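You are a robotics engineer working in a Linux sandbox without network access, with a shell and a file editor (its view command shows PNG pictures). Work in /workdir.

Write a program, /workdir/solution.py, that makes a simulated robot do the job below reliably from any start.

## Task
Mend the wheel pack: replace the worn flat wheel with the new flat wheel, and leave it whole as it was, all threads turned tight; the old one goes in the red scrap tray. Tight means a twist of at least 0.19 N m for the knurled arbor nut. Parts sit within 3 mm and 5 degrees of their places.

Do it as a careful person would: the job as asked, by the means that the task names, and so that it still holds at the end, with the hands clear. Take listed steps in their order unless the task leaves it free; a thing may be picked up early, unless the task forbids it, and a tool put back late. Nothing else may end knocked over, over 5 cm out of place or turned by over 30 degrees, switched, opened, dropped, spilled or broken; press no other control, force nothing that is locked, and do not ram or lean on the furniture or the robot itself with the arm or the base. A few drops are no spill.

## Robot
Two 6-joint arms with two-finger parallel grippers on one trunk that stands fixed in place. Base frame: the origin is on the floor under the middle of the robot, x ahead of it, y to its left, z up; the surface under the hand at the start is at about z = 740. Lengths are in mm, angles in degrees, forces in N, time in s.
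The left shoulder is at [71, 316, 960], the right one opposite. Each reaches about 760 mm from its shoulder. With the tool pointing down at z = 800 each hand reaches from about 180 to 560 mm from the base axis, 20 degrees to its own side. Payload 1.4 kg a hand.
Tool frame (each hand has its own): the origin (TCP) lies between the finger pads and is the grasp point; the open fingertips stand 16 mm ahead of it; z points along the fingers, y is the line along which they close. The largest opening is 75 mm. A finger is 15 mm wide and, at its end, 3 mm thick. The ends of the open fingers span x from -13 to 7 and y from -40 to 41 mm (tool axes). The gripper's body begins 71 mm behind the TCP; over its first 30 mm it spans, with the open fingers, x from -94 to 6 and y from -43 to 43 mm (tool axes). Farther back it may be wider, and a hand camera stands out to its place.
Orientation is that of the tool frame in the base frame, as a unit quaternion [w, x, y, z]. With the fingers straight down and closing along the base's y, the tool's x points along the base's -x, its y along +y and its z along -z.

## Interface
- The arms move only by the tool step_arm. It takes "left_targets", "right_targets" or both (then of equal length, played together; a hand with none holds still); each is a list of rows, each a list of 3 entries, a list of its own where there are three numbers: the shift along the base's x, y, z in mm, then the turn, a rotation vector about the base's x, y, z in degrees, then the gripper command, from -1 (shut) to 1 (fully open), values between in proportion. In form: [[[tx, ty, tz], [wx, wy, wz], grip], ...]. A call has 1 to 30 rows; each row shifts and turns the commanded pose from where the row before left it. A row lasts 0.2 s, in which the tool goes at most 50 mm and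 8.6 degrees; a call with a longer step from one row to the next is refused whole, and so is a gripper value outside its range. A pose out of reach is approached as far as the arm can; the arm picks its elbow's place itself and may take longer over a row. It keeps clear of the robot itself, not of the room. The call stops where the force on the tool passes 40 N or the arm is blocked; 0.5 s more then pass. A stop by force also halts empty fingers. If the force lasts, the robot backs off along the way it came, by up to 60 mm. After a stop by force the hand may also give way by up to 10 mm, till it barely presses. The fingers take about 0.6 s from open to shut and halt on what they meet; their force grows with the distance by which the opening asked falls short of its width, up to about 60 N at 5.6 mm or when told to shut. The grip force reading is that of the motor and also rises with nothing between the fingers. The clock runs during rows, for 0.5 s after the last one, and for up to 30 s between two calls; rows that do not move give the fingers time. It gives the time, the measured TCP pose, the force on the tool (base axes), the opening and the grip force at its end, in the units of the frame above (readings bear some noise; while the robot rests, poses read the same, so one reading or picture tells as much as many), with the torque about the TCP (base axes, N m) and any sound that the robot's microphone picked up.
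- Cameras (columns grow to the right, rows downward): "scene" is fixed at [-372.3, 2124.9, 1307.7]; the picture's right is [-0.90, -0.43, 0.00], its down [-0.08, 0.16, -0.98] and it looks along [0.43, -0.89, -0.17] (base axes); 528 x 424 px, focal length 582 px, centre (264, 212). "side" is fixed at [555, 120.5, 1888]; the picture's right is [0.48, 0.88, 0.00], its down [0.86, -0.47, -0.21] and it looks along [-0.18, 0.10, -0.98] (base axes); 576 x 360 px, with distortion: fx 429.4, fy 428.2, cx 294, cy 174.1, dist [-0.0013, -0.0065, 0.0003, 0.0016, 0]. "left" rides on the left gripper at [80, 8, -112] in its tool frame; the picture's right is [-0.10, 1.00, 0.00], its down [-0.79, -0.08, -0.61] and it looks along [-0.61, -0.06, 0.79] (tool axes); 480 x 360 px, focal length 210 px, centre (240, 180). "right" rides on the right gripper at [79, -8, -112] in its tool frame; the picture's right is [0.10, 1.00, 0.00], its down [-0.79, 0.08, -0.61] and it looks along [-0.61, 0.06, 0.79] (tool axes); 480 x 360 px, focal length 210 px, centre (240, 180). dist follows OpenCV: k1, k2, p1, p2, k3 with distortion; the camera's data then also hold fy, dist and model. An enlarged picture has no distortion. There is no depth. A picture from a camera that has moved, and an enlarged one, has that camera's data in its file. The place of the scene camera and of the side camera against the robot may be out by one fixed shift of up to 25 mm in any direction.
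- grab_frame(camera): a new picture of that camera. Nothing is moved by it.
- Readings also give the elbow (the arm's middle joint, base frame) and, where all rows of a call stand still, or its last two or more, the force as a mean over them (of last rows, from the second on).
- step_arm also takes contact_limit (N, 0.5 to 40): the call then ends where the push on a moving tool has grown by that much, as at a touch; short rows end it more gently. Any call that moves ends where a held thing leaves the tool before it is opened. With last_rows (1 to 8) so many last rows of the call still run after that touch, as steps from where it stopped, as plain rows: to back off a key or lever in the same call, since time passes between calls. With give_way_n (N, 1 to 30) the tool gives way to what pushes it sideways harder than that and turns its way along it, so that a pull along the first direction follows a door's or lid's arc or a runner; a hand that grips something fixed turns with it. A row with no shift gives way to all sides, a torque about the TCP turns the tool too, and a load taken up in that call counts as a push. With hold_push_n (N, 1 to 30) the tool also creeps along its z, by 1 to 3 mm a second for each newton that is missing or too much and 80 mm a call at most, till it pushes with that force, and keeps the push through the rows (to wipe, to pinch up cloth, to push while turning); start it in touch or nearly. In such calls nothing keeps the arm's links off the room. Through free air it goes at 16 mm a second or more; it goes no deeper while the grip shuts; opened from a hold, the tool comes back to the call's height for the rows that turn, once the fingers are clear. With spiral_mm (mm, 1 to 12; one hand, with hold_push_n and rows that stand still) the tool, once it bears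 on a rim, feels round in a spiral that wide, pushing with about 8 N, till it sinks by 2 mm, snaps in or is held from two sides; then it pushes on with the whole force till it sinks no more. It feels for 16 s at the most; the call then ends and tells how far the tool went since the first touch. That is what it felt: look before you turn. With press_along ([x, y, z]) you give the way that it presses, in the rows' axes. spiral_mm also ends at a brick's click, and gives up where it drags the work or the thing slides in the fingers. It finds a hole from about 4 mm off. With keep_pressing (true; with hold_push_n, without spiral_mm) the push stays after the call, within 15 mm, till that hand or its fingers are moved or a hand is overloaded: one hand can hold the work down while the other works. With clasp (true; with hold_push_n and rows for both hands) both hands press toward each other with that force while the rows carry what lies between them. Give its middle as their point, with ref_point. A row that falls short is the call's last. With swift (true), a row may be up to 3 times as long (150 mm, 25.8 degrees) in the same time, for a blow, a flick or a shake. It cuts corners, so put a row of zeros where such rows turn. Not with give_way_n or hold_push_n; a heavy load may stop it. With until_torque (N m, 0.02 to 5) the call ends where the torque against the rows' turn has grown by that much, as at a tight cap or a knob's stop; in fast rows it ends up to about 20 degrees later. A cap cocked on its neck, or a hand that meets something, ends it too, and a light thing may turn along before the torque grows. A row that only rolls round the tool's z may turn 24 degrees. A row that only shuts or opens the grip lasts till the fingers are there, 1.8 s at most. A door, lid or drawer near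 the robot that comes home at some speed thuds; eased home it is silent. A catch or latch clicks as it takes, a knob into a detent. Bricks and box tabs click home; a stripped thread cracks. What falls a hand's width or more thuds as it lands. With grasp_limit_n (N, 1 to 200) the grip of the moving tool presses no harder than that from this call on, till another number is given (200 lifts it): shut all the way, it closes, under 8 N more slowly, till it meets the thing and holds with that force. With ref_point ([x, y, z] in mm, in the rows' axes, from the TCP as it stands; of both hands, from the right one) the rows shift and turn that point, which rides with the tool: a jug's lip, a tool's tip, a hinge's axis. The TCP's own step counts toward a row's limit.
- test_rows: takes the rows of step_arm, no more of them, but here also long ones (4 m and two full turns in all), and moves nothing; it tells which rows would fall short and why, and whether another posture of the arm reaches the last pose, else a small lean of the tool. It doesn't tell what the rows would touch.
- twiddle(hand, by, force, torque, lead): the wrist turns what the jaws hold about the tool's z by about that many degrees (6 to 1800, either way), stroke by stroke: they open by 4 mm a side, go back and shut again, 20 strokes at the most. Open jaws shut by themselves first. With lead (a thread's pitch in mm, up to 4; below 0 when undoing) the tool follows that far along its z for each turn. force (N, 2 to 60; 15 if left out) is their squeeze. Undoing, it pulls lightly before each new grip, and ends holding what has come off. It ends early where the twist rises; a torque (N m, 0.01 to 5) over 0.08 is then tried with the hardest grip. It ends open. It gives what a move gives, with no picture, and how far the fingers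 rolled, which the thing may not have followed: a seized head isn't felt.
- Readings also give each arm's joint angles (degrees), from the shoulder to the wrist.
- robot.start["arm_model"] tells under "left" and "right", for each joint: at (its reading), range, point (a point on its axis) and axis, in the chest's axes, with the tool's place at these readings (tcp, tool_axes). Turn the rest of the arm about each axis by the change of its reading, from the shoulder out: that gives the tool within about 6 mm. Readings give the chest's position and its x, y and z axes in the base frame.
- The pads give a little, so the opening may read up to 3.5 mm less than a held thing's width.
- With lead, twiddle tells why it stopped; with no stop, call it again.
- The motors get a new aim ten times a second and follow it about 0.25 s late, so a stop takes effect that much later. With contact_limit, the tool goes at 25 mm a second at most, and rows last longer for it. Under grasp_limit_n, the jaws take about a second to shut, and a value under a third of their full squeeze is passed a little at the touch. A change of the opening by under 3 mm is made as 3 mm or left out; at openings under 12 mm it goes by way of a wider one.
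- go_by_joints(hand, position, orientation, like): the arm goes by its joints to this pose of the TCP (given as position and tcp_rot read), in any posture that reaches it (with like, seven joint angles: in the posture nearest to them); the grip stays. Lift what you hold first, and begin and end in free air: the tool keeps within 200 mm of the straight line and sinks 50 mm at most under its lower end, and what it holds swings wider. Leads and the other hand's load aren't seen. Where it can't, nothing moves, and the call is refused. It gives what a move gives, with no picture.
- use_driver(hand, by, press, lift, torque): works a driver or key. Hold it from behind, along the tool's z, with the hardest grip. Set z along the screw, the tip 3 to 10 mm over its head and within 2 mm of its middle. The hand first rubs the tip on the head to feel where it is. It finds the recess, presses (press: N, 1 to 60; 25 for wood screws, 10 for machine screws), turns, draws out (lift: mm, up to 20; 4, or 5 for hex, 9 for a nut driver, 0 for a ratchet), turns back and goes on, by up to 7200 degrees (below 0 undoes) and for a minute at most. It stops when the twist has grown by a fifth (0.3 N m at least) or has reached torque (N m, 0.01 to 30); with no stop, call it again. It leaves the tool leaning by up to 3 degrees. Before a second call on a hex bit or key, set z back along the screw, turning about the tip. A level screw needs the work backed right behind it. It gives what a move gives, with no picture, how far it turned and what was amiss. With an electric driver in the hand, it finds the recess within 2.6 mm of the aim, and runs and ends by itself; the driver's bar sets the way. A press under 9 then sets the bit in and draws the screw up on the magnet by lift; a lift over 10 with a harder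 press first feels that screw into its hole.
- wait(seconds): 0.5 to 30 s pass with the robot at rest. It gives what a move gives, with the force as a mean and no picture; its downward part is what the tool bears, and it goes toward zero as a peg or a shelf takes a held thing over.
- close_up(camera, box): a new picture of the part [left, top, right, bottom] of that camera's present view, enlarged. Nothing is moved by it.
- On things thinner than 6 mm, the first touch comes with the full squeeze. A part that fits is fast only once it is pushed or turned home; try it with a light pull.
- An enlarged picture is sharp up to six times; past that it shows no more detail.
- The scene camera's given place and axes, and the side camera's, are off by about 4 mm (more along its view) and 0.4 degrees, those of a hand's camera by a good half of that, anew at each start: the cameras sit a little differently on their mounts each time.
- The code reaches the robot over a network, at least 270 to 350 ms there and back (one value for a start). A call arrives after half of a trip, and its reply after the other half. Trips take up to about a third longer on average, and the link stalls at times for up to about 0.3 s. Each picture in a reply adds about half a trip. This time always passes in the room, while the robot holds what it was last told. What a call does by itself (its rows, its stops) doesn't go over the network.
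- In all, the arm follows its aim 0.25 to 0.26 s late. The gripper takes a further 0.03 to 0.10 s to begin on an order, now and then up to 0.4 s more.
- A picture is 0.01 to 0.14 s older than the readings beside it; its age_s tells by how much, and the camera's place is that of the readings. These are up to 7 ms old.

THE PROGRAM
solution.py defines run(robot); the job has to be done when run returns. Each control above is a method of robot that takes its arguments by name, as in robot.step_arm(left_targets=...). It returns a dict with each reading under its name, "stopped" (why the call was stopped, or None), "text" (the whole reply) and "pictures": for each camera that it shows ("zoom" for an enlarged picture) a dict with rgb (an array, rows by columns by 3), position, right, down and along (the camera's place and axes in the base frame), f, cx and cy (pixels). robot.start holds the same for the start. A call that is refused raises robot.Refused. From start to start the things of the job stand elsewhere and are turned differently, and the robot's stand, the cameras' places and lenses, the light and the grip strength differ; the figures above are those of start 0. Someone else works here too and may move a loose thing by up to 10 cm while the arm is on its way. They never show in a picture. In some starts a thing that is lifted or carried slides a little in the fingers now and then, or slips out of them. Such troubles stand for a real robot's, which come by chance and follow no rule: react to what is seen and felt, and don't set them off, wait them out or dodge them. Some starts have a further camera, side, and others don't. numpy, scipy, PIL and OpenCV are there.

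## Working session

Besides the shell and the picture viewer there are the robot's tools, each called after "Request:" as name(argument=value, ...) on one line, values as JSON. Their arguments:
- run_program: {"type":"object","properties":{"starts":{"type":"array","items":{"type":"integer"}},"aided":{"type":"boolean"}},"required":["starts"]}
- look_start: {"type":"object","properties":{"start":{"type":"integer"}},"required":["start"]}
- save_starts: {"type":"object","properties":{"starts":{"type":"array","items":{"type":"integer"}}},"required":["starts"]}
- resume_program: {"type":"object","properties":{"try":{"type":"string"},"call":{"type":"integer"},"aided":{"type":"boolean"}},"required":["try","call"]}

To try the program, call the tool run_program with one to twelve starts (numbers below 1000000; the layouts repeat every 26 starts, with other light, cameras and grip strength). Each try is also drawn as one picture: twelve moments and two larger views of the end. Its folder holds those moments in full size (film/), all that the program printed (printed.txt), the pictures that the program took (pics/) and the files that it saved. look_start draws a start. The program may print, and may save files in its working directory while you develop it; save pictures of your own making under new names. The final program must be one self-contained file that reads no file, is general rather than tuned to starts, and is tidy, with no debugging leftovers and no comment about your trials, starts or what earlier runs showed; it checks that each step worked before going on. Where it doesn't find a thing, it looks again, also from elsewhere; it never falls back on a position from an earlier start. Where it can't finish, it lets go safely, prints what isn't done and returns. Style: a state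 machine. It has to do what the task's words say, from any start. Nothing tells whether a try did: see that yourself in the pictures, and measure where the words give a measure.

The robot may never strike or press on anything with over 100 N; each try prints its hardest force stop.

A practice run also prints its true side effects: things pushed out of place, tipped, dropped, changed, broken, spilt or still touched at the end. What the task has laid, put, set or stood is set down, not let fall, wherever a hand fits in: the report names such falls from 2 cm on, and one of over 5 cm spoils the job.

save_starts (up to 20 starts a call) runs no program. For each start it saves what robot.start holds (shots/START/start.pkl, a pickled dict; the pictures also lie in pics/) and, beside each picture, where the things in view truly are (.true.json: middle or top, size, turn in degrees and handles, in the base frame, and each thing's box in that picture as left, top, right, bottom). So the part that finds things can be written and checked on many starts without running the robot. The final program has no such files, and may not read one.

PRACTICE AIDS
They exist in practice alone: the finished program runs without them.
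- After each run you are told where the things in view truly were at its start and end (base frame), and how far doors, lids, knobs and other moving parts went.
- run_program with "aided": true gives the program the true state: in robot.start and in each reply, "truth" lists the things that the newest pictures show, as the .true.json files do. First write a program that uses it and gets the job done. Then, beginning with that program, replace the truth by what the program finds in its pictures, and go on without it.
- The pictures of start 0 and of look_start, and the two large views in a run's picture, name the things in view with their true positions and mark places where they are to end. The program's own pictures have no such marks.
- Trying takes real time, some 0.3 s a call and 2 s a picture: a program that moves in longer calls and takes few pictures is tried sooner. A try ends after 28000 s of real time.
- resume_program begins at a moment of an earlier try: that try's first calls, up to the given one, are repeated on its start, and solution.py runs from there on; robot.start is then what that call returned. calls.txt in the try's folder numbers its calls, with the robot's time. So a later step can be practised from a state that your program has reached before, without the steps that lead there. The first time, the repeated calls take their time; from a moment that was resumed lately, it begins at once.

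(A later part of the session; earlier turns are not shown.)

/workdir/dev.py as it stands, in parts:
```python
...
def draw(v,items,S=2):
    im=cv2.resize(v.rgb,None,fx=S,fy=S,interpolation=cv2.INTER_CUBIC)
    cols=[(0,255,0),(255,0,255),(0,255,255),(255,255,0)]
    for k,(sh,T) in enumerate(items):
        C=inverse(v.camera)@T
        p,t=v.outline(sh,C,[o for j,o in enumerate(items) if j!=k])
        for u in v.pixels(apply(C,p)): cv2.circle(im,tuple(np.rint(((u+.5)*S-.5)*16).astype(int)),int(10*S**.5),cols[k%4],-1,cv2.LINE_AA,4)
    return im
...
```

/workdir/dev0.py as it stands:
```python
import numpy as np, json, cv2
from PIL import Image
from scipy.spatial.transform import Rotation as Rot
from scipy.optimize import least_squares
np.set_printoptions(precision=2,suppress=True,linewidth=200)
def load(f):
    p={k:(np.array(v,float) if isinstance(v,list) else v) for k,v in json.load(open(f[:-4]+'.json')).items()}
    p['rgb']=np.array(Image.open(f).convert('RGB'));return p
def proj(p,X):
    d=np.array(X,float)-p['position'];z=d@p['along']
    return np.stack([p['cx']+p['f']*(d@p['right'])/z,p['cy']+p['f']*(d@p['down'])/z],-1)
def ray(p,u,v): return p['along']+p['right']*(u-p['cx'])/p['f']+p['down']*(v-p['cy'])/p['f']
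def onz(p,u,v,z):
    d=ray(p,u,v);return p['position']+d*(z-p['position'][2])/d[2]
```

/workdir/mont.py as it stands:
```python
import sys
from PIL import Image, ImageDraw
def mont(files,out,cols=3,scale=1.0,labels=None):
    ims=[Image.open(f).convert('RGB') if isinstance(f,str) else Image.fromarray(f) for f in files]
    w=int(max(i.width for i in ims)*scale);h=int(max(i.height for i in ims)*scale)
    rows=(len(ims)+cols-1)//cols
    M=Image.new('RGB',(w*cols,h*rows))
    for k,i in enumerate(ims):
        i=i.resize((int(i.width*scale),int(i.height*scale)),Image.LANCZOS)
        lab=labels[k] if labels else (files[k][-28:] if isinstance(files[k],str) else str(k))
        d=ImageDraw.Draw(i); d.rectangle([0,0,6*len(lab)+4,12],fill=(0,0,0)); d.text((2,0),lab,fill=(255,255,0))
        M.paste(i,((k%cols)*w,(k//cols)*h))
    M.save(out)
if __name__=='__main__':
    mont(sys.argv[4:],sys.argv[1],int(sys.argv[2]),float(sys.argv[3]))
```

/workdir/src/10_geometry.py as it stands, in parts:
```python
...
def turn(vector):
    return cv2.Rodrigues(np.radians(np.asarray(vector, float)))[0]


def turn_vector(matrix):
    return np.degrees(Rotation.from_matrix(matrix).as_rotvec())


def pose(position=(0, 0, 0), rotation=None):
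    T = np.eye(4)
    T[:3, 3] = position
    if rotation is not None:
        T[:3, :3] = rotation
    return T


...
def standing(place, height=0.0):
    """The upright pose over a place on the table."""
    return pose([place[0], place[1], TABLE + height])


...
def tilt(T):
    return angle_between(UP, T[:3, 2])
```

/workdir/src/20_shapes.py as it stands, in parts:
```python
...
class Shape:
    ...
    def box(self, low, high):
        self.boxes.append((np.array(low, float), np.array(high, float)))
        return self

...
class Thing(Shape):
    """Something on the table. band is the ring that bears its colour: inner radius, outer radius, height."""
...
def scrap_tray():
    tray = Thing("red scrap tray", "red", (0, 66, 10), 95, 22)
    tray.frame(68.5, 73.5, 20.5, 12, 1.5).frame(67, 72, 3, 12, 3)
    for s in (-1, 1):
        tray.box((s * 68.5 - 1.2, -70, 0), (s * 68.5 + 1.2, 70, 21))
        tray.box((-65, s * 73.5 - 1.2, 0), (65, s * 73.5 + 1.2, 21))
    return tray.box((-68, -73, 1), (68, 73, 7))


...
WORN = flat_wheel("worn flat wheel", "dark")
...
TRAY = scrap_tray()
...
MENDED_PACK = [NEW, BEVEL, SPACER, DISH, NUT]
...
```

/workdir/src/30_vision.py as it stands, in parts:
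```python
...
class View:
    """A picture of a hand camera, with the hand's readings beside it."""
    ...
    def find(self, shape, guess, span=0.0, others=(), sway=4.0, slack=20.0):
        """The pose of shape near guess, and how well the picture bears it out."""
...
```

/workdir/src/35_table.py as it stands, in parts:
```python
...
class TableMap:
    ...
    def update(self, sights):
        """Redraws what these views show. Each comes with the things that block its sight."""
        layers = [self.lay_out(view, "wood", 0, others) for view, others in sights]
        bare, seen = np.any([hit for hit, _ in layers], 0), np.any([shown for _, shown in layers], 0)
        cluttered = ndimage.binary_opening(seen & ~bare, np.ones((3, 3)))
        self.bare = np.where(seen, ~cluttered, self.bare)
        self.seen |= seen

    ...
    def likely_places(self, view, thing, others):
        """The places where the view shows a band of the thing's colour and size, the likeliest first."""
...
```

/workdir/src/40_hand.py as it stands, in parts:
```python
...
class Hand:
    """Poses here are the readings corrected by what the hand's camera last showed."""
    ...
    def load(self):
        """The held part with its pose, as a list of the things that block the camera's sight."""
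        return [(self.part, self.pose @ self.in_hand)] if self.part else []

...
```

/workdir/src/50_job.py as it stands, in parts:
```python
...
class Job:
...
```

```bash
cd /workdir && cat devtail.py exp_survey.py dev.py; cat bundle.py
```

```text
# ---- development recorder
import pickle as _pk, time as _time
np.set_printoptions(precision=2,suppress=True,linewidth=200)
class _Rec:
    def __init__(s,r): s.r=r; s.start=r.start; s.Refused=r.Refused; s.n=0; s.truth=r.start.get('truth')
    def __getattr__(s,k):
        def f(**a):
            t0=_time.time(); o=getattr(s.r,k)(**a); s.n+=1; _TM[k]=_TM.get(k,np.zeros(2))+[1,_time.time()-t0]
            if o.get('truth'): s.truth=o['truth']
            if 'time' in o:
                h='right' if 'right_targets' in a or a.get('hand')=='right' else 'left'
                rows=a.get(h+'_targets',[])
                tot=(np.sum([r[0] for r in rows],0).round(1),np.sum([r[1] for r in rows],0).round(1)) if rows else ('','')
                ex=[l for l in o['text'].split('\n') if not l.startswith(('time','left_','right_','chest','left joints','right joints'))]
                print(f'#{s.n} {k[:4]} {h[0]} n{len(rows)}',*tot,{x:y for x,y in a.items() if 'targets' not in x} or '','->',o[h+'_position'],'F',o[h+'_contact_force'],'T',o[h+'_torque'],'w',o[h+'_grip_width'],o[h+'_finger_force'],o['stopped'] or '',ex or '')
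            return o
        return f
_REC=[None];_TM={}
_find0=View.find
_LOG=open('finds.pkl','wb')
def _find(self,shape,guess,*a,**k):
    T,s=_find0(self,shape,guess,*a,**k)
    n=_REC[0].n
    print(f'  @{n} find {getattr(shape,"name","stand")} s={s:.2f} at',T[:3,3],'d',T[:3,3]-guess[:3,3],'rot',turn_vector(T[:3,:3]@guess[:3,:3].T))
    _pk.dump(dict(n=n,png=cv2.imencode('.png',self.rgb)[1],f=self.f,centre=self.centre,camera=self.camera,tool=self.tool,opening=self.opening,shape=shape.__dict__,guess=guess,T=T,s=s,a=a,k={x:([(o.__dict__,w) for o,w in y] if x=='others' else y) for x,y in k.items()},truth=_REC[0].truth),_LOG);_LOG.flush()
    return T,s
View.find=_find
def _cu(robot,cam,X,r):
    p=robot.start['pictures'][cam] if cam in robot.start['pictures'] else robot.grab_frame(camera=cam)['pictures'][cam]
    d=np.array(X,float)-p['position'];z=d@p['along']
    uv=np.array([p['cx']+p['f']*(d@p['right'])/z,p['cy']+p['f']*(d@p['down'])/z]); h=r*p['f']/z
    H,W=p['rgb'].shape[:2]
    return robot.close_up(camera=cam,box=[max(0,int(uv[0]-h*1.25)),max(0,int(uv[1]-h)),min(W,int(uv[0]+h*1.25)),min(H,int(uv[1]+h))])
def _tr(*names):
    for t in _REC[0].truth or []:
        if any(n in t['name'] for n in names) and 'centre' in t: print('    TRUE',t['name'],t['centre'],t['yaw'],t['tilt'],t['foot_top_z'],{k:v for k,v in t.items() if k not in('name','centre','yaw','tilt','foot_top_z','size')} or '')
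def run(robot):
    robot=_REC[0]=_Rec(robot)
    J=Job(robot);t=_time.process_time()
    J.survey()
    print('cpu',_time.process_time()-t)
    print('RESULT stand',J.stand[:3,3],turn_vector(J.stand[:3,:3]),*[(k.name,T[:3,3],turn_vector(T[:3,:3])) for k,T in J.places.items()])
    for h in J.hands: print(h.side,h.shift,turn_vector(h.twist))
    H=J.table.heights(J.things())
    cv2.imwrite('map.png',np.dstack([J.table.seen*80,J.table.bare*160,np.clip(H*2,0,255)]).astype(np.uint8)[::-1,::-1])
    _pk.dump((J.table.bare,J.table.seen,J.stand,{k.name:T for k,T in J.places.items()},[(h.shift,h.twist) for h in J.hands]),open('map.pkl','wb'))
    h=J.hands[1];T=J.places[TRAY]
    for d in ([-100,0,130],[-45,0,100]):
        J.travel(h,pose(T[:3,3]+d,attitude(h.bearing(T[:3,3]),22)));J.recognise(h,TRAY,T,25)
    print(_TM)
import glob,json,pickle,sys,time
from PIL import Image
for _f in sorted(glob.glob('/workdir/src/[1-8]*.py')): exec(compile(open(_f).read(),_f,'exec'))
from dev0 import load
from mont import mont
np.set_printoptions(precision=2,suppress=True,linewidth=200)
def draw(v,items,S=2):
    im=cv2.resize(v.rgb,None,fx=S,fy=S,interpolation=cv2.INTER_CUBIC)
    cols=[(0,255,0),(255,0,255),(0,255,255),(255,255,0)]
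    for k,(sh,T) in enumerate(items):
        C=inverse(v.camera)@T
        p,t=v.outline(sh,C,[o for j,o in enumerate(items) if j!=k])
        for u in v.pixels(apply(C,p)): cv2.circle(im,tuple(np.rint(((u+.5)*S-.5)*16).astype(int)),int(10*S**.5),cols[k%4],-1,cv2.LINE_AA,4)
    return im
def toolof(o,h):
    w,x,y,z=o[h+'_tcp_rot'];return pose(o[h+'_position'],Rotation.from_quat([x,y,z,w]).as_matrix())
def camof(p): return pose(p['position'],Rotation.from_matrix(np.array([p['right'],p['down'],p['along']]).T).as_matrix())
def _sh(d):
    s=Shape();s.__dict__.update(d);s.cones=[tuple(c)+(0,)*(5-len(c)) for c in s.cones];return s
def finds(run):
    out=[];f=open(f'/workdir/runs/{run}/finds.pkl','rb')
    while True:
        try: r=pickle.load(f)
        except Exception: break
        r['shape']=_sh(r['shape'])
        if 'others' in r['k']: r['k']['others']=[(_sh(o),w) for o,w in r['k']['others']]
        r['name']=getattr(r['shape'],'name','stand');out.append(r)
    return out
def viewof(r):
    C=r['camera']
    return View(dict(rgb=cv2.imdecode(r['png'],1),f=r['f'],cx=r['centre'][0]+.5,cy=r['centre'][1]+.5,right=C[:3,0],down=C[:3,1],along=C[:3,2],position=C[:3,3]),r['tool'],r['opening'])
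from dev import *
import dev
P0=dict(c=.8,b=10.5,cb=.9,fi=43,fh=10,bt=40.5,bi=36,bh=8,bz=.3,dh=9,di=37,df=33,dz=6,dl=39.8,dlz=8,nr=18.6,nt=17.8,nz=15.2,nb=8.4,nc=.9,nl=.6,nw=18.9,
 px=54.5,py=64.5,pz=11.3,qx=54.6,qy=64.6,qz=.8,bx=43,by=53,br=5,boz=12.2,btr=3,btz=15,cr=29,cz=18,ct=27.5,ctz=20,cl=12,fr=25,fz=35,ft=24,sh=107,top=121,tr=6.3,th=7.7)
P0.update(b=10.3,cb=.9,bt=41,bz=0,dl=38,dlz=4.5,nr=18.7,nt=18,nb=8.3,nc=.7,nl=.8,px=55,py=65,pz=14,qz=3,bx=42,by=52,br=5.5,boz=14,btr=3.3,btz=16.6,cl=14,cz=18.4,fz=35.3,ft=24.3,top=119,tr=6.2,th=7.8)
def build(p):
    def boss(s,H,h,free=False):
        return s.rings((p['b']+p['cb'],H),(p['b'],H-p['cb']),(p['b'],p['cb']),(20-p['c'],H),(20,H-p['c']),(20,H-h+(p['c'] if free else 0))).drum(20,H-h,H,p['b'])
    S={}
    S['w']=boss(Shape(),21,21-p['fh']).rings((50,0),(50,p['fh']),(p['fi'],p['fh'])).drum(50,0,p['fh'],p['b'])
    S['b']=boss(Shape(),18,18-p['bh']).rings((45,p['bz']),(p['bt'],p['bh']),(p['bi'],p['bh'])).cone(0,p['bh'],45,p['bt'],p['b'])
    S['s']=boss(Shape(),10,10,True)
    S['d']=boss(Shape(),16,16-p['dz']).rings((40,p['dh']),(p['di'],p['dh']),(p['df'],p['dz'])).cone(0,p['dz'],31,37,p['b']).cone(p['dz'],p['dh'],37,40,37)
    S['n']=Shape().rings((p['nr'],p['nl']),(p['nr'],p['nz']),(p['nt'],16),(p['nb']+p['nc'],16),(p['nb'],16-p['nc'])).drum(p['nw'],1,15,p['nb']);S['n'].cones=[(0,16,p['nr'],p['nr'],p['nb'])]
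    def stand(parts,lift=0):
        R=p['qz'];st=Shape().frame(p['px']-R,p['py']-R,p['pz']-R,3,R).frame(p['px']-R,p['py']-R,R,3,R).box((-54.3,-64.3,.7),(54.3,64.3,13.3))
        for x in(-1,1):
            for y in(-1,1): st.circles+=[(x*p['bx'],y*p['by'],p['boz'],p['br']),(x*p['bx'],y*p['by'],p['btz'],p['btr'])]
        st.rings((p['cr'],p['cl']),(p['cr'],p['cz']),(p['ct'],p['ctz']),(p['fr'],p['ctz']),(p['fr'],p['fz']),(p['ft'],36)).drum(p['cr'],12,p['cz']).drum(p['fr'],p['ctz'],p['fz'])
        st.add(boss(Shape(),8,8,True),36);z=44
        for k in parts:
            st.add(S[k],z+(lift if k=='n' else 0));z+=dict(w=21,b=18,s=10,d=16,n=16)[k]
        st.drum(10,44,p['sh']).drum(p['th'],109,p['top']-1.5).rings((p['tr'],p['top']),(10,p['sh']))
        return st
    return lambda k: S[k] if k in S else stand(k[1:].replace('N','n'),9 if 'N' in k else 0)
if __name__=='__main__':
    OBS=[]
    F=finds('007_start4')
    for r in F:
        n=r['n']
        if n==3: continue
        k=min(4,(n-5)//21)
        if r['name']=='stand': key='S'+'wbsdN'[:5-k-(1 if 'others' in r['k'] or n==112 else 0)]
        else: key='ndsbw'[k]
        OBS.append([viewof(r),key,r['T'],r['k'].get('others',[]),n])
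    F=finds('006_start4')
    for r in F[1:3]: OBS.append([viewof(r),'Swbsdn',r['T'],[],r['n']])
    B=build(P0)
    d=pickle.load(open('shots/4/start.pkl','rb'));M=inverse(toolof(d,'left'))@camof(d['pictures']['left'])
    for f,key,X in [('003_start4/pics/001_zoom','Swbsdn',(553,315)),('003_start4/pics/003_zoom','Swbsdn',(553,315)),('003_start4/pics/002_zoom','w',(484,-94)),('003_start4/pics/004_zoom','w',(484,-94)),('007_start4/pics/217_zoom','Swb',(553,315)),('007_start4/pics/196_zoom','Swbs',(553,315)),('007_start4/pics/271_zoom','S',(553,315)),('007_start4/pics/224_zoom','s',(479,177)),('007_start4/pics/245_zoom','b',(397,224)),('006_start4/pics/156_zoom','SwbsdN',(553,315)),('004_start4/pics/072_zoom','Swbsdn',(553,315)),('004_start4/pics/071_zoom','Swbsdn',(553,315)),('004_start4/pics/076_zoom','Swbsdn',(553,315))]:
        v=View(load(f'runs/{f}.png'),pose([0,0,5000]),0);v.clear[3:-3,3:-3]=True;T=pose([*X,740])
        if v.height>400: T=shifted(T,[2,-10,14])
        for k in range(2): T,s=v.find(B(key),T,12,sway=.3 if v.width>500 else 4,slack=5)
        OBS.append([v,key,T,[],f[:3]+f[-8:-5]])
    names=list(P0);p=dict(P0)
    for it,reach in enumerate((4,4,3,3,3,3,3,3)):
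        B=build(p);BP=[build(dict(p,**{k:p[k]+1e-5})) for k in names]
        H=np.eye(len(names))/.3**2;gr=np.array([P0[k]-p[k] for k in names])/.3**2
        for o in OBS:
            v,key,W,others,n=o;sh=B(key);T=inverse(v.camera)@W;T=v.refine(sh,T,T,others,(reach,reach),.3 if v.width>500 else 4,20);o[2]=v.camera@T
            eye=inverse(T)[:3,3];sp=np.clip(5*norm(eye)/v.f,1,4)*1.000123
            def alledges(s):
                s=dev._sh(s.__dict__);s.cones=[];s.boxes=[];return s.edges(eye,sp)
            pts,tan,_=alledges(sh);P,uv,nm=v.normals(T,pts,tan);keep=~sh.hides(pts,eye,-.4)&v.is_clear(uv)
            for ot,wh in others:
                back=inverse(wh)@v.camera;keep&=~ot.hides(apply(back,P),back[:3,3],1) if len(ot.cones[0])==5 else ~dev._sh(dict(ot.__dict__,cones=[c+(0,) for c in ot.cones])).hides(apply(back,P),back[:3,3],1)
            P,uv,nm=P[keep],uv[keep],nm[keep];off,st=v.steps_across(uv,nm,reach);pull=st*np.exp(-.5*(off/(.35*reach))**2);j=pull.argmax(1);r=np.arange(len(j));e,w=off[r,j],pull[r,j]
            g=v.f/P[:,2:]*np.c_[nm,-np.sum(nm*P[:,:2],1)/P[:,2]];J=np.c_[g,np.radians(np.cross(P-T[:3,3],g))]
            K=np.array([np.sum(((alledges(b(key))[0]-pts)[keep]/1e-5)@T[:3,:3].T*g,1) for b in BP]).T
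            A=np.linalg.inv((J.T*w)@J+np.eye(6)*.05);C=(K.T*w)@J
            H+=(K.T*w)@K-C@A@C.T;gr+=K.T@(w*e)-C@A@(J.T@(w*e))
        dx=np.linalg.solve(H,gr)
        for k,x in zip(names,dx): p[k]+=x
    print({k:round(float(x),2) for k,x in p.items()})
    B=build(p);print([(n,key,round(v.support(B(key),inverse(v.camera)@W,o),2)) for v,key,W,o,n in OBS])
    pickle.dump(p,open('bundle.pkl','wb'))
    ims=[]
    for v,key,W,o,n in OBS:
        if (n,key) in [(23,'n'),(44,'d'),(58,'s'),(16,'n'),(112,'S'),(100,'S')]:
            v.rgb=(255*(v.rgb/255.)**.7).astype(np.uint8);ims.append(draw(v,[(B(key),W)]+list(o),1.2))
    mont(ims,'v/a.png',3)
```

```bash
cd /workdir && cat > devtail.py <<'EOF'
# ---- development recorder
import pickle as _pk, time as _time
np.set_printoptions(precision=2,suppress=True,linewidth=200)
_LF=open('log.txt','w')
def _p(*a):
    print(*a,file=_LF);_LF.flush()
class _Rec:
    def __init__(s,r): s.r=r; s.start=r.start; s.Refused=r.Refused; s.n=0; s.truth=r.start.get('truth'); s.t=0
    def __getattr__(s,k):
        def f(**a):
            t0=_time.time(); o=getattr(s.r,k)(**a); s.n+=1; _TM[k]=_TM.get(k,np.zeros(2))+[1,_time.time()-t0]
            if o.get('truth'): s.truth=o['truth']
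            if 'time' in o:
                s.t=o['time']
                h='right' if 'right_targets' in a or a.get('hand')=='right' else 'left'
                rows=a.get(h+'_targets',[])
                tot=(np.sum([r[0] for r in rows],0).round(1),np.sum([r[1] for r in rows],0).round(1)) if rows else ('','')
                ex=[l for l in o['text'].split('\n') if not l.startswith(('time','left_','right_','chest','left joints','right joints'))]
                _p(f'#{s.n} t{s.t:.0f} {k[:4]} {h[0]} n{len(rows)}',*tot,{x:y for x,y in a.items() if 'targets' not in x} or '','->',o[h+'_position'],'F',o[h+'_contact_force'],'T',o[h+'_torque'],'w',o[h+'_grip_width'],o[h+'_finger_force'],o['stopped'] or '',ex or '')
            return o
        return f
_REC=[None];_TM={}
_find0=View.find
_LOG=open('finds.pkl','wb')
def _find(self,shape,guess,span=0.0,others=(),**k):
    T,s=_find0(self,shape,guess,span,others,**k)
    if _QUIET[0] and span>8: return T,s
    n=_REC[0].n
    _p(f'  @{n} find {getattr(shape,"name","fingers")} span {span} s={s:.2f} at',T[:3,3],'d',T[:3,3]-guess[:3,3],'rot',turn_vector(T[:3,:3]@guess[:3,:3].T))
    _pk.dump(dict(n=n,png=cv2.imencode('.png',self.rgb,[cv2.IMWRITE_PNG_COMPRESSION,1])[1],f=self.f,centre=self.centre,camera=self.camera,tool=self.tool,opening=self.opening,shape=shape.__dict__,guess=guess,T=T,s=s,k=dict(k,span=span,others=[(o.__dict__,w) for o,w in others]),truth=_REC[0].truth),_LOG);_LOG.flush()
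    return T,s
View.find=_find
_QUIET=[False]
_rec0=Job.recognise
def _recognise(self,hand,thing,guess,span,any_turn=False):
    _QUIET[0]=any_turn
    try: return _rec0(self,hand,thing,guess,span,any_turn)
    finally: _QUIET[0]=False
Job.recognise=_recognise
def _logged(name):
    f=getattr(Job,name)
    def g(self,*a,**k):
        _p(f'== {name} (call {_REC[0].n}, cpu {_time.process_time():.0f})',[p.name for p in self.stack],[h.part.name for h in self.hands if h.part])
        _pk.dump((_REC[0].n,name,_state(self)),_ST);_ST.flush()
        try: return f(self,*a,**k)
        except Exception as e:
            _p('!! ',name,repr(e));raise
    g.__name__=name
    setattr(Job,name,g)
_ST=open('states.pkl','wb')
_ALL={t.name:t for t in MENDED_PACK+[WORN,TRAY]}
def _enc(v):
    if isinstance(v,Thing): return ('thing',v.name)
    if isinstance(v,Hand): return ('hand',v.side)
    if isinstance(v,TableMap): return ('table',v.__dict__)
    if isinstance(v,View): return ('view',v.__dict__)
    if isinstance(v,Arm): return ('arm',v.__dict__)
    if isinstance(v,list): return ('list',[_enc(x) for x in v])
    if isinstance(v,set): return ('set',[_enc(x) for x in v])
    if isinstance(v,dict): return ('dict',[(_enc(k),_enc(x)) for k,x in v.items()])
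    return ('raw',v)
def _state(J):
    import zlib
    return zlib.compress(_pk.dumps(dict(job={k:_enc(v) for k,v in J.__dict__.items() if k!='robot'},hands=[{k:_enc(v) for k,v in h.__dict__.items() if k not in('robot','lens')} for h in J.hands],lens=[(h.lens.width,h.lens.height,h.lens.f,h.lens.centre) for h in J.hands])),1)
def _restore(robot,blob):
    import zlib
    d=_pk.loads(zlib.decompress(blob));H={s:Hand.__new__(Hand) for s in('left','right')}
    def dec(e):
        t,v=e
        if t=='thing': return _ALL[v]
        if t=='hand': return H[v]
        if t in('table','view','arm'):
            c=dict(table=TableMap,view=View,arm=Arm)[t];o=c.__new__(c);o.__dict__.update(v);return o
        if t=='list': return [dec(x) for x in v]
        if t=='set': return {dec(x) for x in v}
        if t=='dict': return {dec(k):dec(x) for k,x in v}
        return v
    for h,hd,l in zip(H.values(),d['hands'],d['lens']):
        h.__dict__.update({k:dec(v) for k,v in hd.items()});h.robot=robot
        h.lens=View.__new__(View);h.lens.width,h.lens.height,h.lens.f,h.lens.centre=l
    J=Job.__new__(Job);J.__dict__.update({k:dec(v) for k,v in d['job'].items()});J.robot=robot
    return J
for _n in 'survey unscrew pull_off set_down scrap pick_up slip_on start_thread screw_on tighten inspect recover give_up'.split():
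    if hasattr(Job,_n): _logged(_n)
def _cu(robot,cam,X,r):
    p=robot.start['pictures'][cam] if cam in robot.start.get('pictures',{}) else robot.grab_frame(camera=cam)['pictures'][cam]
    robot.start.setdefault('pictures',{})[cam]=p
    d=np.array(X,float)-p['position'];z=d@p['along']
    uv=np.array([p['cx']+p['f']*(d@p['right'])/z,p['cy']+p['f']*(d@p['down'])/z]); h=r*p['f']/z
    H,W=p['rgb'].shape[:2]
    return robot.close_up(camera=cam,box=[max(0,int(uv[0]-h*1.25)),max(0,int(uv[1]-h)),min(W,int(uv[0]+h*1.25)),min(H,int(uv[1]+h))])
def _tr(*names):
    for t in _REC[0].truth or []:
        if any(n in t['name'] for n in names) and 'centre' in t: _p('    TRUE',t['name'],t['centre'],t['yaw'],t['tilt'],t['foot_top_z'],{k:v for k,v in t.items() if k not in('name','centre','yaw','tilt','foot_top_z','size')} or '')
EOF
ls runs/008_start1 runs/008_start1/pics; python3 - <<'EOF'
import glob
from PIL import Image
fs=[]
for s in (1,8,18,22):
    fs+=sorted(glob.glob(f'/workdir/runs/008_start{s}/pics/*zoom.png'))[-1:]
print(fs)
import sys;sys.path.insert(0,'/workdir')
from mont import mont
import numpy as np
mont([np.array(Image.open(f).convert('RGB')) for f in fs],'/workdir/v/a.png',2,1.2)
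EOF
```

```text
runs/008_start1:
calls.txt
film
film.png
finds.pkl
pics
printed.txt
solution.py

runs/008_start1/pics:
000_left.json
000_left.png
000_right.json
000_right.png
000_scene.json
000_scene.png
000_side.json
000_side.png
003_zoom.json
003_zoom.png
004_zoom.json
004_zoom.png
005_left.json
005_left.png
007_right.json
007_right.png
008_zoom.json
008_zoom.png
009_left.json
009_left.png
011_right.json
011_right.png
012_zoom.json
012_zoom.png
['/workdir/runs/008_start1/pics/012_zoom.png', '/workdir/runs/008_start8/pics/012_zoom.png', '/workdir/runs/008_start18/pics/012_zoom.png', '/workdir/runs/008_start22/pics/012_zoom.png']
```

View /workdir/v/a.png

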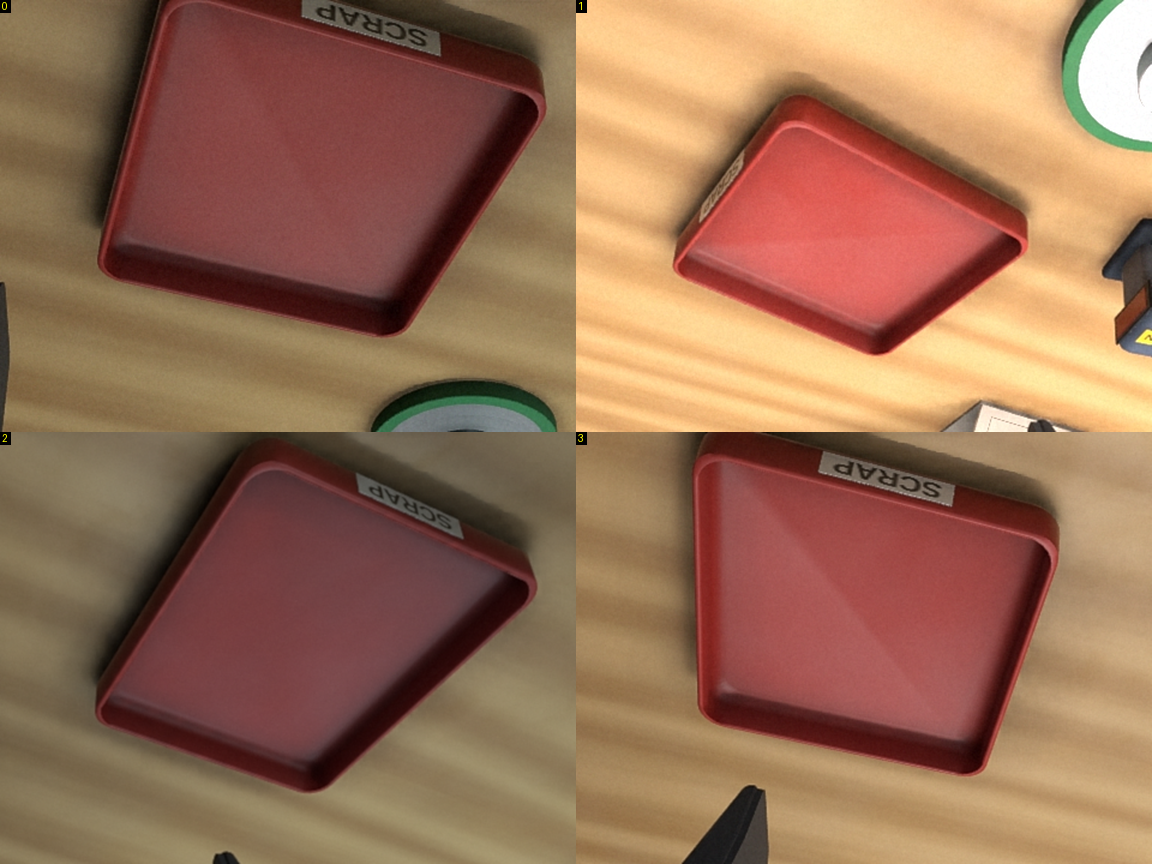

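```bash
cd /workdir && cat > traytest.py <<'EOF'
from dev import *
def rr(x,y,z,r):
    L=[]
    a=np.radians([0,30,60,90])
    pts=[]
    for k,(sx,sy) in enumerate(((1,1),(-1,1),(-1,-1),(1,-1))):
        pts+=[(sx*(x-r)+r*np.cos(b+k*np.pi/2),sy*(y-r)+r*np.sin(b+k*np.pi/2),z) for b in a]
    return [(np.array(p),np.array(q)) for p,q in zip(pts,pts[1:]+pts[:1])]
def tray(x=70,y=75,h=21.6,r=12,z0=0.5,inner=None):
    t=Thing("red scrap tray", "red", (0, 66, 10), 95, 22)
    t.lines+=rr(x,y,h,r)+rr(x,y,z0,r)
    if inner: t.lines+=rr(x-inner,y-inner,h,r-inner)
    for s in (-1,1):
        t.box((s*(x-1.3)-1.3,-y+r-3,0),(s*(x-1.3)+1.3,y-r+3,h));t.box((-x+r-3,s*(y-1.3)-1.3,0),(x-r+3,s*(y-1.3)+1.3,h))
    t.box((-x+1,-y+r-3,0),(x-1,y-r+3,h)).box((-x+r-3,-y+1,0),(x-r+3,y-1,h)).box((-x+3.8,-y+3.8,0),(x-3.8,y-3.8,h))
    return t
ims=[]
for s in (1,8,18,22):
    v=View(load(f'runs/008_start{s}/pics/012_zoom.png'),pose([0,0,5000]),0);v.clear[3:-3,3:-3]=True
    tr=[t for t in json.load(open(f'shots/{s}/pics/000_side.true.json')) if 'tray' in t['name']][0] if False else None
    import glob
    tj=json.load(open(glob.glob(f'shots/{s}/**/*side*.true.json',recursive=True)[0]))
    tj=tj if isinstance(tj,list) else list(tj.values())[0]
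    tr=[t for t in tj if 'tray' in t['name']][0]
    G=standing(tr['centre'])@pose(rotation=turn([0,0,tr['yaw']]))
    out=[]
    for kw in ({},dict(inner=2.5),dict(r=10),dict(r=14),dict(h=22),dict(h=21),dict(z0=1.5),dict(z0=0)):
        sh=tray(**kw)
        T,sc=v.find(sh,G,35);T,sc=v.find(sh,T,8);out.append(round(sc,3))
        if not kw: ims.append(draw(v,[(sh,T)],1.2));print(s,T[:3,3],tr['centre'],turn_vector(T[:3,:3]@G[:3,:3].T))
    print(out)
mont(ims,'v/a.png',2)
EOF
python3 traytest.py
```

```text
Traceback (most recent call last):
  File "/workdir/traytest.py", line 24, in <module>
    tr=[t for t in tj if 'tray' in t['name']][0]
                   ^^
TypeError: 'float' object is not iterable
```

View /workdir/v/a.png

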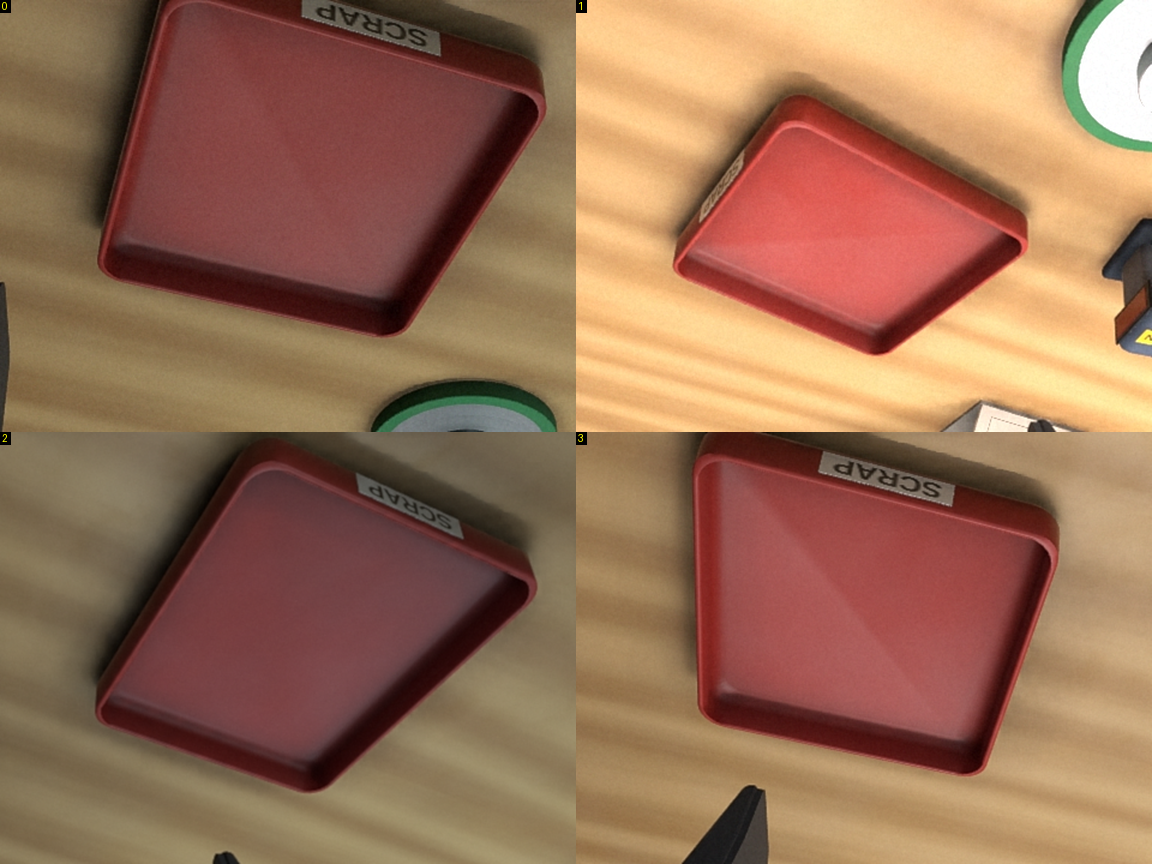

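```bash
cd /workdir && python3 -c "
import json,glob
d=json.load(open(glob.glob('shots/1/**/*side*.true.json',recursive=True)[0]));print({k:str(v)[:900] for k,v in d.items()})"; sed -i 's/tj=tj if isinstance(tj,list) else list(tj.values())\[0\]/tj=[x for x in tj.values() if isinstance(x,list)][0]/' traytest.py; python3 traytest.py
```

```text
{'time_s': '0.0', 'things': "[{'name': 'new flat wheel', 'centre': [678.0, -112.0, 750.0], 'size': [100.0, 100.0, 21.0], 'yaw': -5.0, 'tilt': 0, 'foot_top_z': [740.0, 761.0], 'box': [394, 195, 429, 229]}, {'name': 'bevel wheel', 'centre': [553.0, 315.0, 814.0], 'size': [90.0, 90.0, 18.0], 'yaw': -90.0, 'tilt': 0, 'foot_top_z': [805.0, 823.0], 'box': [292, 96, 322, 117]}, {'name': 'thick spacer', 'centre': [553.0, 315.0, 828.0], 'size': [40.0, 40.0, 10.0], 'yaw': -90.0, 'tilt': 0, 'foot_top_z': [823.0, 833.0]}, {'name': 'dish wheel', 'centre': [553.0, 315.0, 841.0], 'size': [80.0, 80.0, 16.0], 'yaw': -90.0, 'tilt': 0, 'foot_top_z': [833.0, 849.0], 'box': [293, 85, 322, 111]}, {'name': 'knurled arbor nut', 'centre': [553.0, 315.0, 857.0], 'size': [38.0, 38.0, 16.0], 'yaw': -90.0, 'tilt': 0, 'foot_top_z': [849.0, 865.0], 'box': [301, 88, 314, 104]}, {'name': 'worn flat wheel', 'centre': [553.0, 315.0, 794.0], 'size': ["}Traceback (most recent call last):
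  File "/workdir/traytest.py", line 25, in <module>
    G=standing(tr['centre'])@pose(rotation=turn([0,0,tr['yaw']]))
               ~~^^^^^^^^^^
KeyError: 'centre'
```

```bash
cd /workdir && sed -i "s/tr=\[t for t in tj if 'tray' in t\['name'\]\]\[0\]/tr=[t for t in tj if 'tray' in t['name'] and 'centre' in t][0]/" traytest.py; python3 traytest.py; python3 -c "
import json,glob
d=json.load(open(glob.glob('shots/1/**/*side*.true.json',recursive=True)[0]));print([t for t in d['things'] if 'tray' in t['name']])"
```

```text
1 [ 541.22 -257.45  750.85] [513.0, -255.0, 751.0] [-0.38 -4.36 -0.86]
[0.828, 0.627, 0.853, 0.815, 0.794, 0.773, 0.755, 0.828]
[{'name': 'red scrap tray', 'top': [513.0, -255.0, 744.0], 'size': [132.0, 142.0], 'yaw': -90.0}, {'name': 'red scrap tray', 'centre': [513.0, -255.0, 751.0], 'size': [140.0, 150.0, 22.0], 'yaw': -90.0, 'tilt': 0, 'foot_top_z': [740.0, 762.0], 'box': [355, 250, 424, 316]}]Traceback (most recent call last):
  File "/workdir/traytest.py", line 24, in <module>
    tr=[t for t in tj if 'tray' in t['name'] and 'centre' in t][0]
       ~~~~~~~~~~~~~~~~~~~~~~~~~~~~~~~~~~~~~~~~~~~~~~~~~~~~~~~~^^^
IndexError: list index out of range
```

View /workdir/v/a.png

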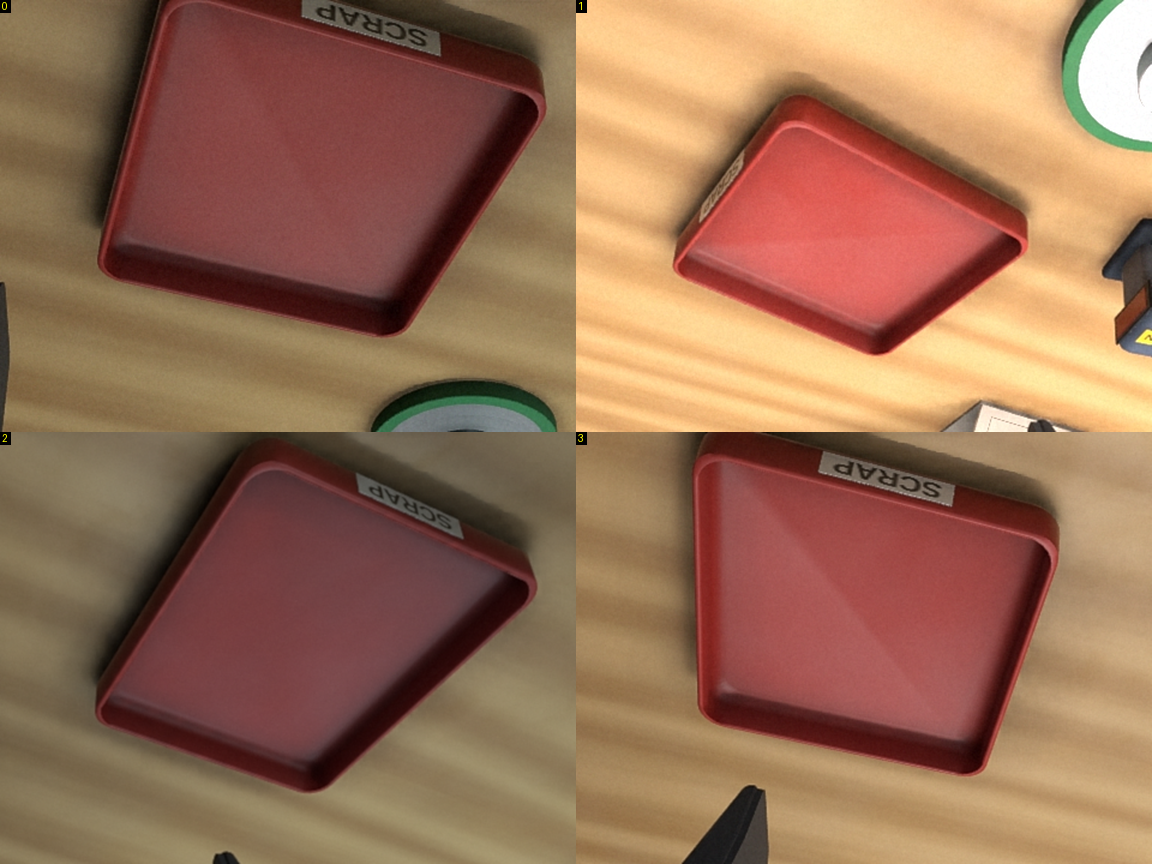

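```bash
cd /workdir && cat >> dev.py <<'EOF'
def truth(s):
    out={}
    for f in glob.glob(f'/workdir/shots/{s%26}/**/*.true.json',recursive=True):
        for t in json.load(open(f))['things']:
            if 'centre' in t: out[t['name']]=t
    return out
EOF
python3 - <<'EOF'
import re
s=open('/workdir/traytest.py').read()
a=s.index("    tr=[t for t in json");b=s.index("    G=standing")
s=s[:a]+"    tr=truth(s)['red scrap tray']\n"+s[b:]
s=s.replace("({},dict(inner=2.5),dict(r=10),dict(r=14),dict(h=22),dict(h=21),dict(z0=1.5),dict(z0=0))","({},dict(r=9),dict(r=11),dict(h=22),dict(h=21.3),dict(z0=1),dict(z0=0),dict(x=69.6,y=74.6))").replace("r=12,z0","r=10,z0")
open('/workdir/traytest.py','w').write(s)
EOF
python3 traytest.py
```

```text
1 [ 543.09 -257.26  750.1 ] [513.0, -255.0, 751.0] [-0.01 -3.76 -0.77]
[0.853, 0.842, 0.828, 0.803, 0.863, 0.873, 0.841, 0.845]Traceback (most recent call last):
  File "/workdir/traytest.py", line 20, in <module>
    tr=truth(s)['red scrap tray']
       ~~~~~~~~^^^^^^^^^^^^^^^^^^
KeyError: 'red scrap tray'
```

```bash
cd /workdir && python3 - <<'EOF'
s=open('/workdir/traytest.py').read()
a=s.index("    tr=truth(s)");b=s.index("    out=[]")
s=s[:a]+"""    P=TableMap().likely_places(v,TRAY,[])[0];tr=dict(centre=P)
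    fits=[v.find(tray(),standing(P)@pose(rotation=turn([0,0,a])),35) for a in range(0,180,12)];print(np.array([f[1] for f in fits]))
    G=max(fits,key=lambda f:f[1])[0]
"""+s[b:]
s=s.replace("h=21.6","h=21.4").replace("z0=0.5","z0=0.8").replace("dict(h=21.3),dict(z0=1),dict(z0=0)","dict(h=21),dict(z0=1.3),dict(z0=0.3)").replace("turn_vector(T[:3,:3]@G[:3,:3].T)","tilt(T)")
open('/workdir/traytest.py','w').write(s)
EOF
python3 traytest.py
```

```text
[0.58 0.35 0.19 0.1  0.11 0.15 0.26 0.59 0.61 0.39 0.16 0.09 0.13 0.22 0.43]
1 [ 552.02 -257.01  749.31] [ 596. -252.] 2.4547752658102886
[0.61, 0.627, 0.61, 0.613, 0.611, 0.614, 0.616, 0.608]
[0.35 0.21 0.17 0.15 0.17 0.3  0.48 0.45 0.23 0.16 0.17 0.16 0.24 0.48 0.53]
8 [ 545.39 -226.06  700.59] [ 512. -236.] 6.532370350350678
[0.823, 0.818, 0.82, 0.746, 0.842, 0.807, 0.785, 0.773]
[0.77 0.26 0.18 0.14 0.12 0.2  0.44 0.77 0.43 0.17 0.16 0.14 0.15 0.25 0.74]
18 [ 437.55 -130.86  720.77] [ 444. -156.] 3.419886183296838
[0.77, 0.763, 0.767, 0.741, 0.783, 0.786, 0.747, 0.767]
[0.62 0.58 0.22 0.15 0.14 0.13 0.23 0.48 0.74 0.41 0.19 0.13 0.14 0.18 0.3 ]
22 [ 543.57 -336.4   709.45] [ 560. -328.] 4.474297632102483
[0.735, 0.727, 0.727, 0.735, 0.723, 0.72, 0.737, 0.737]
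```

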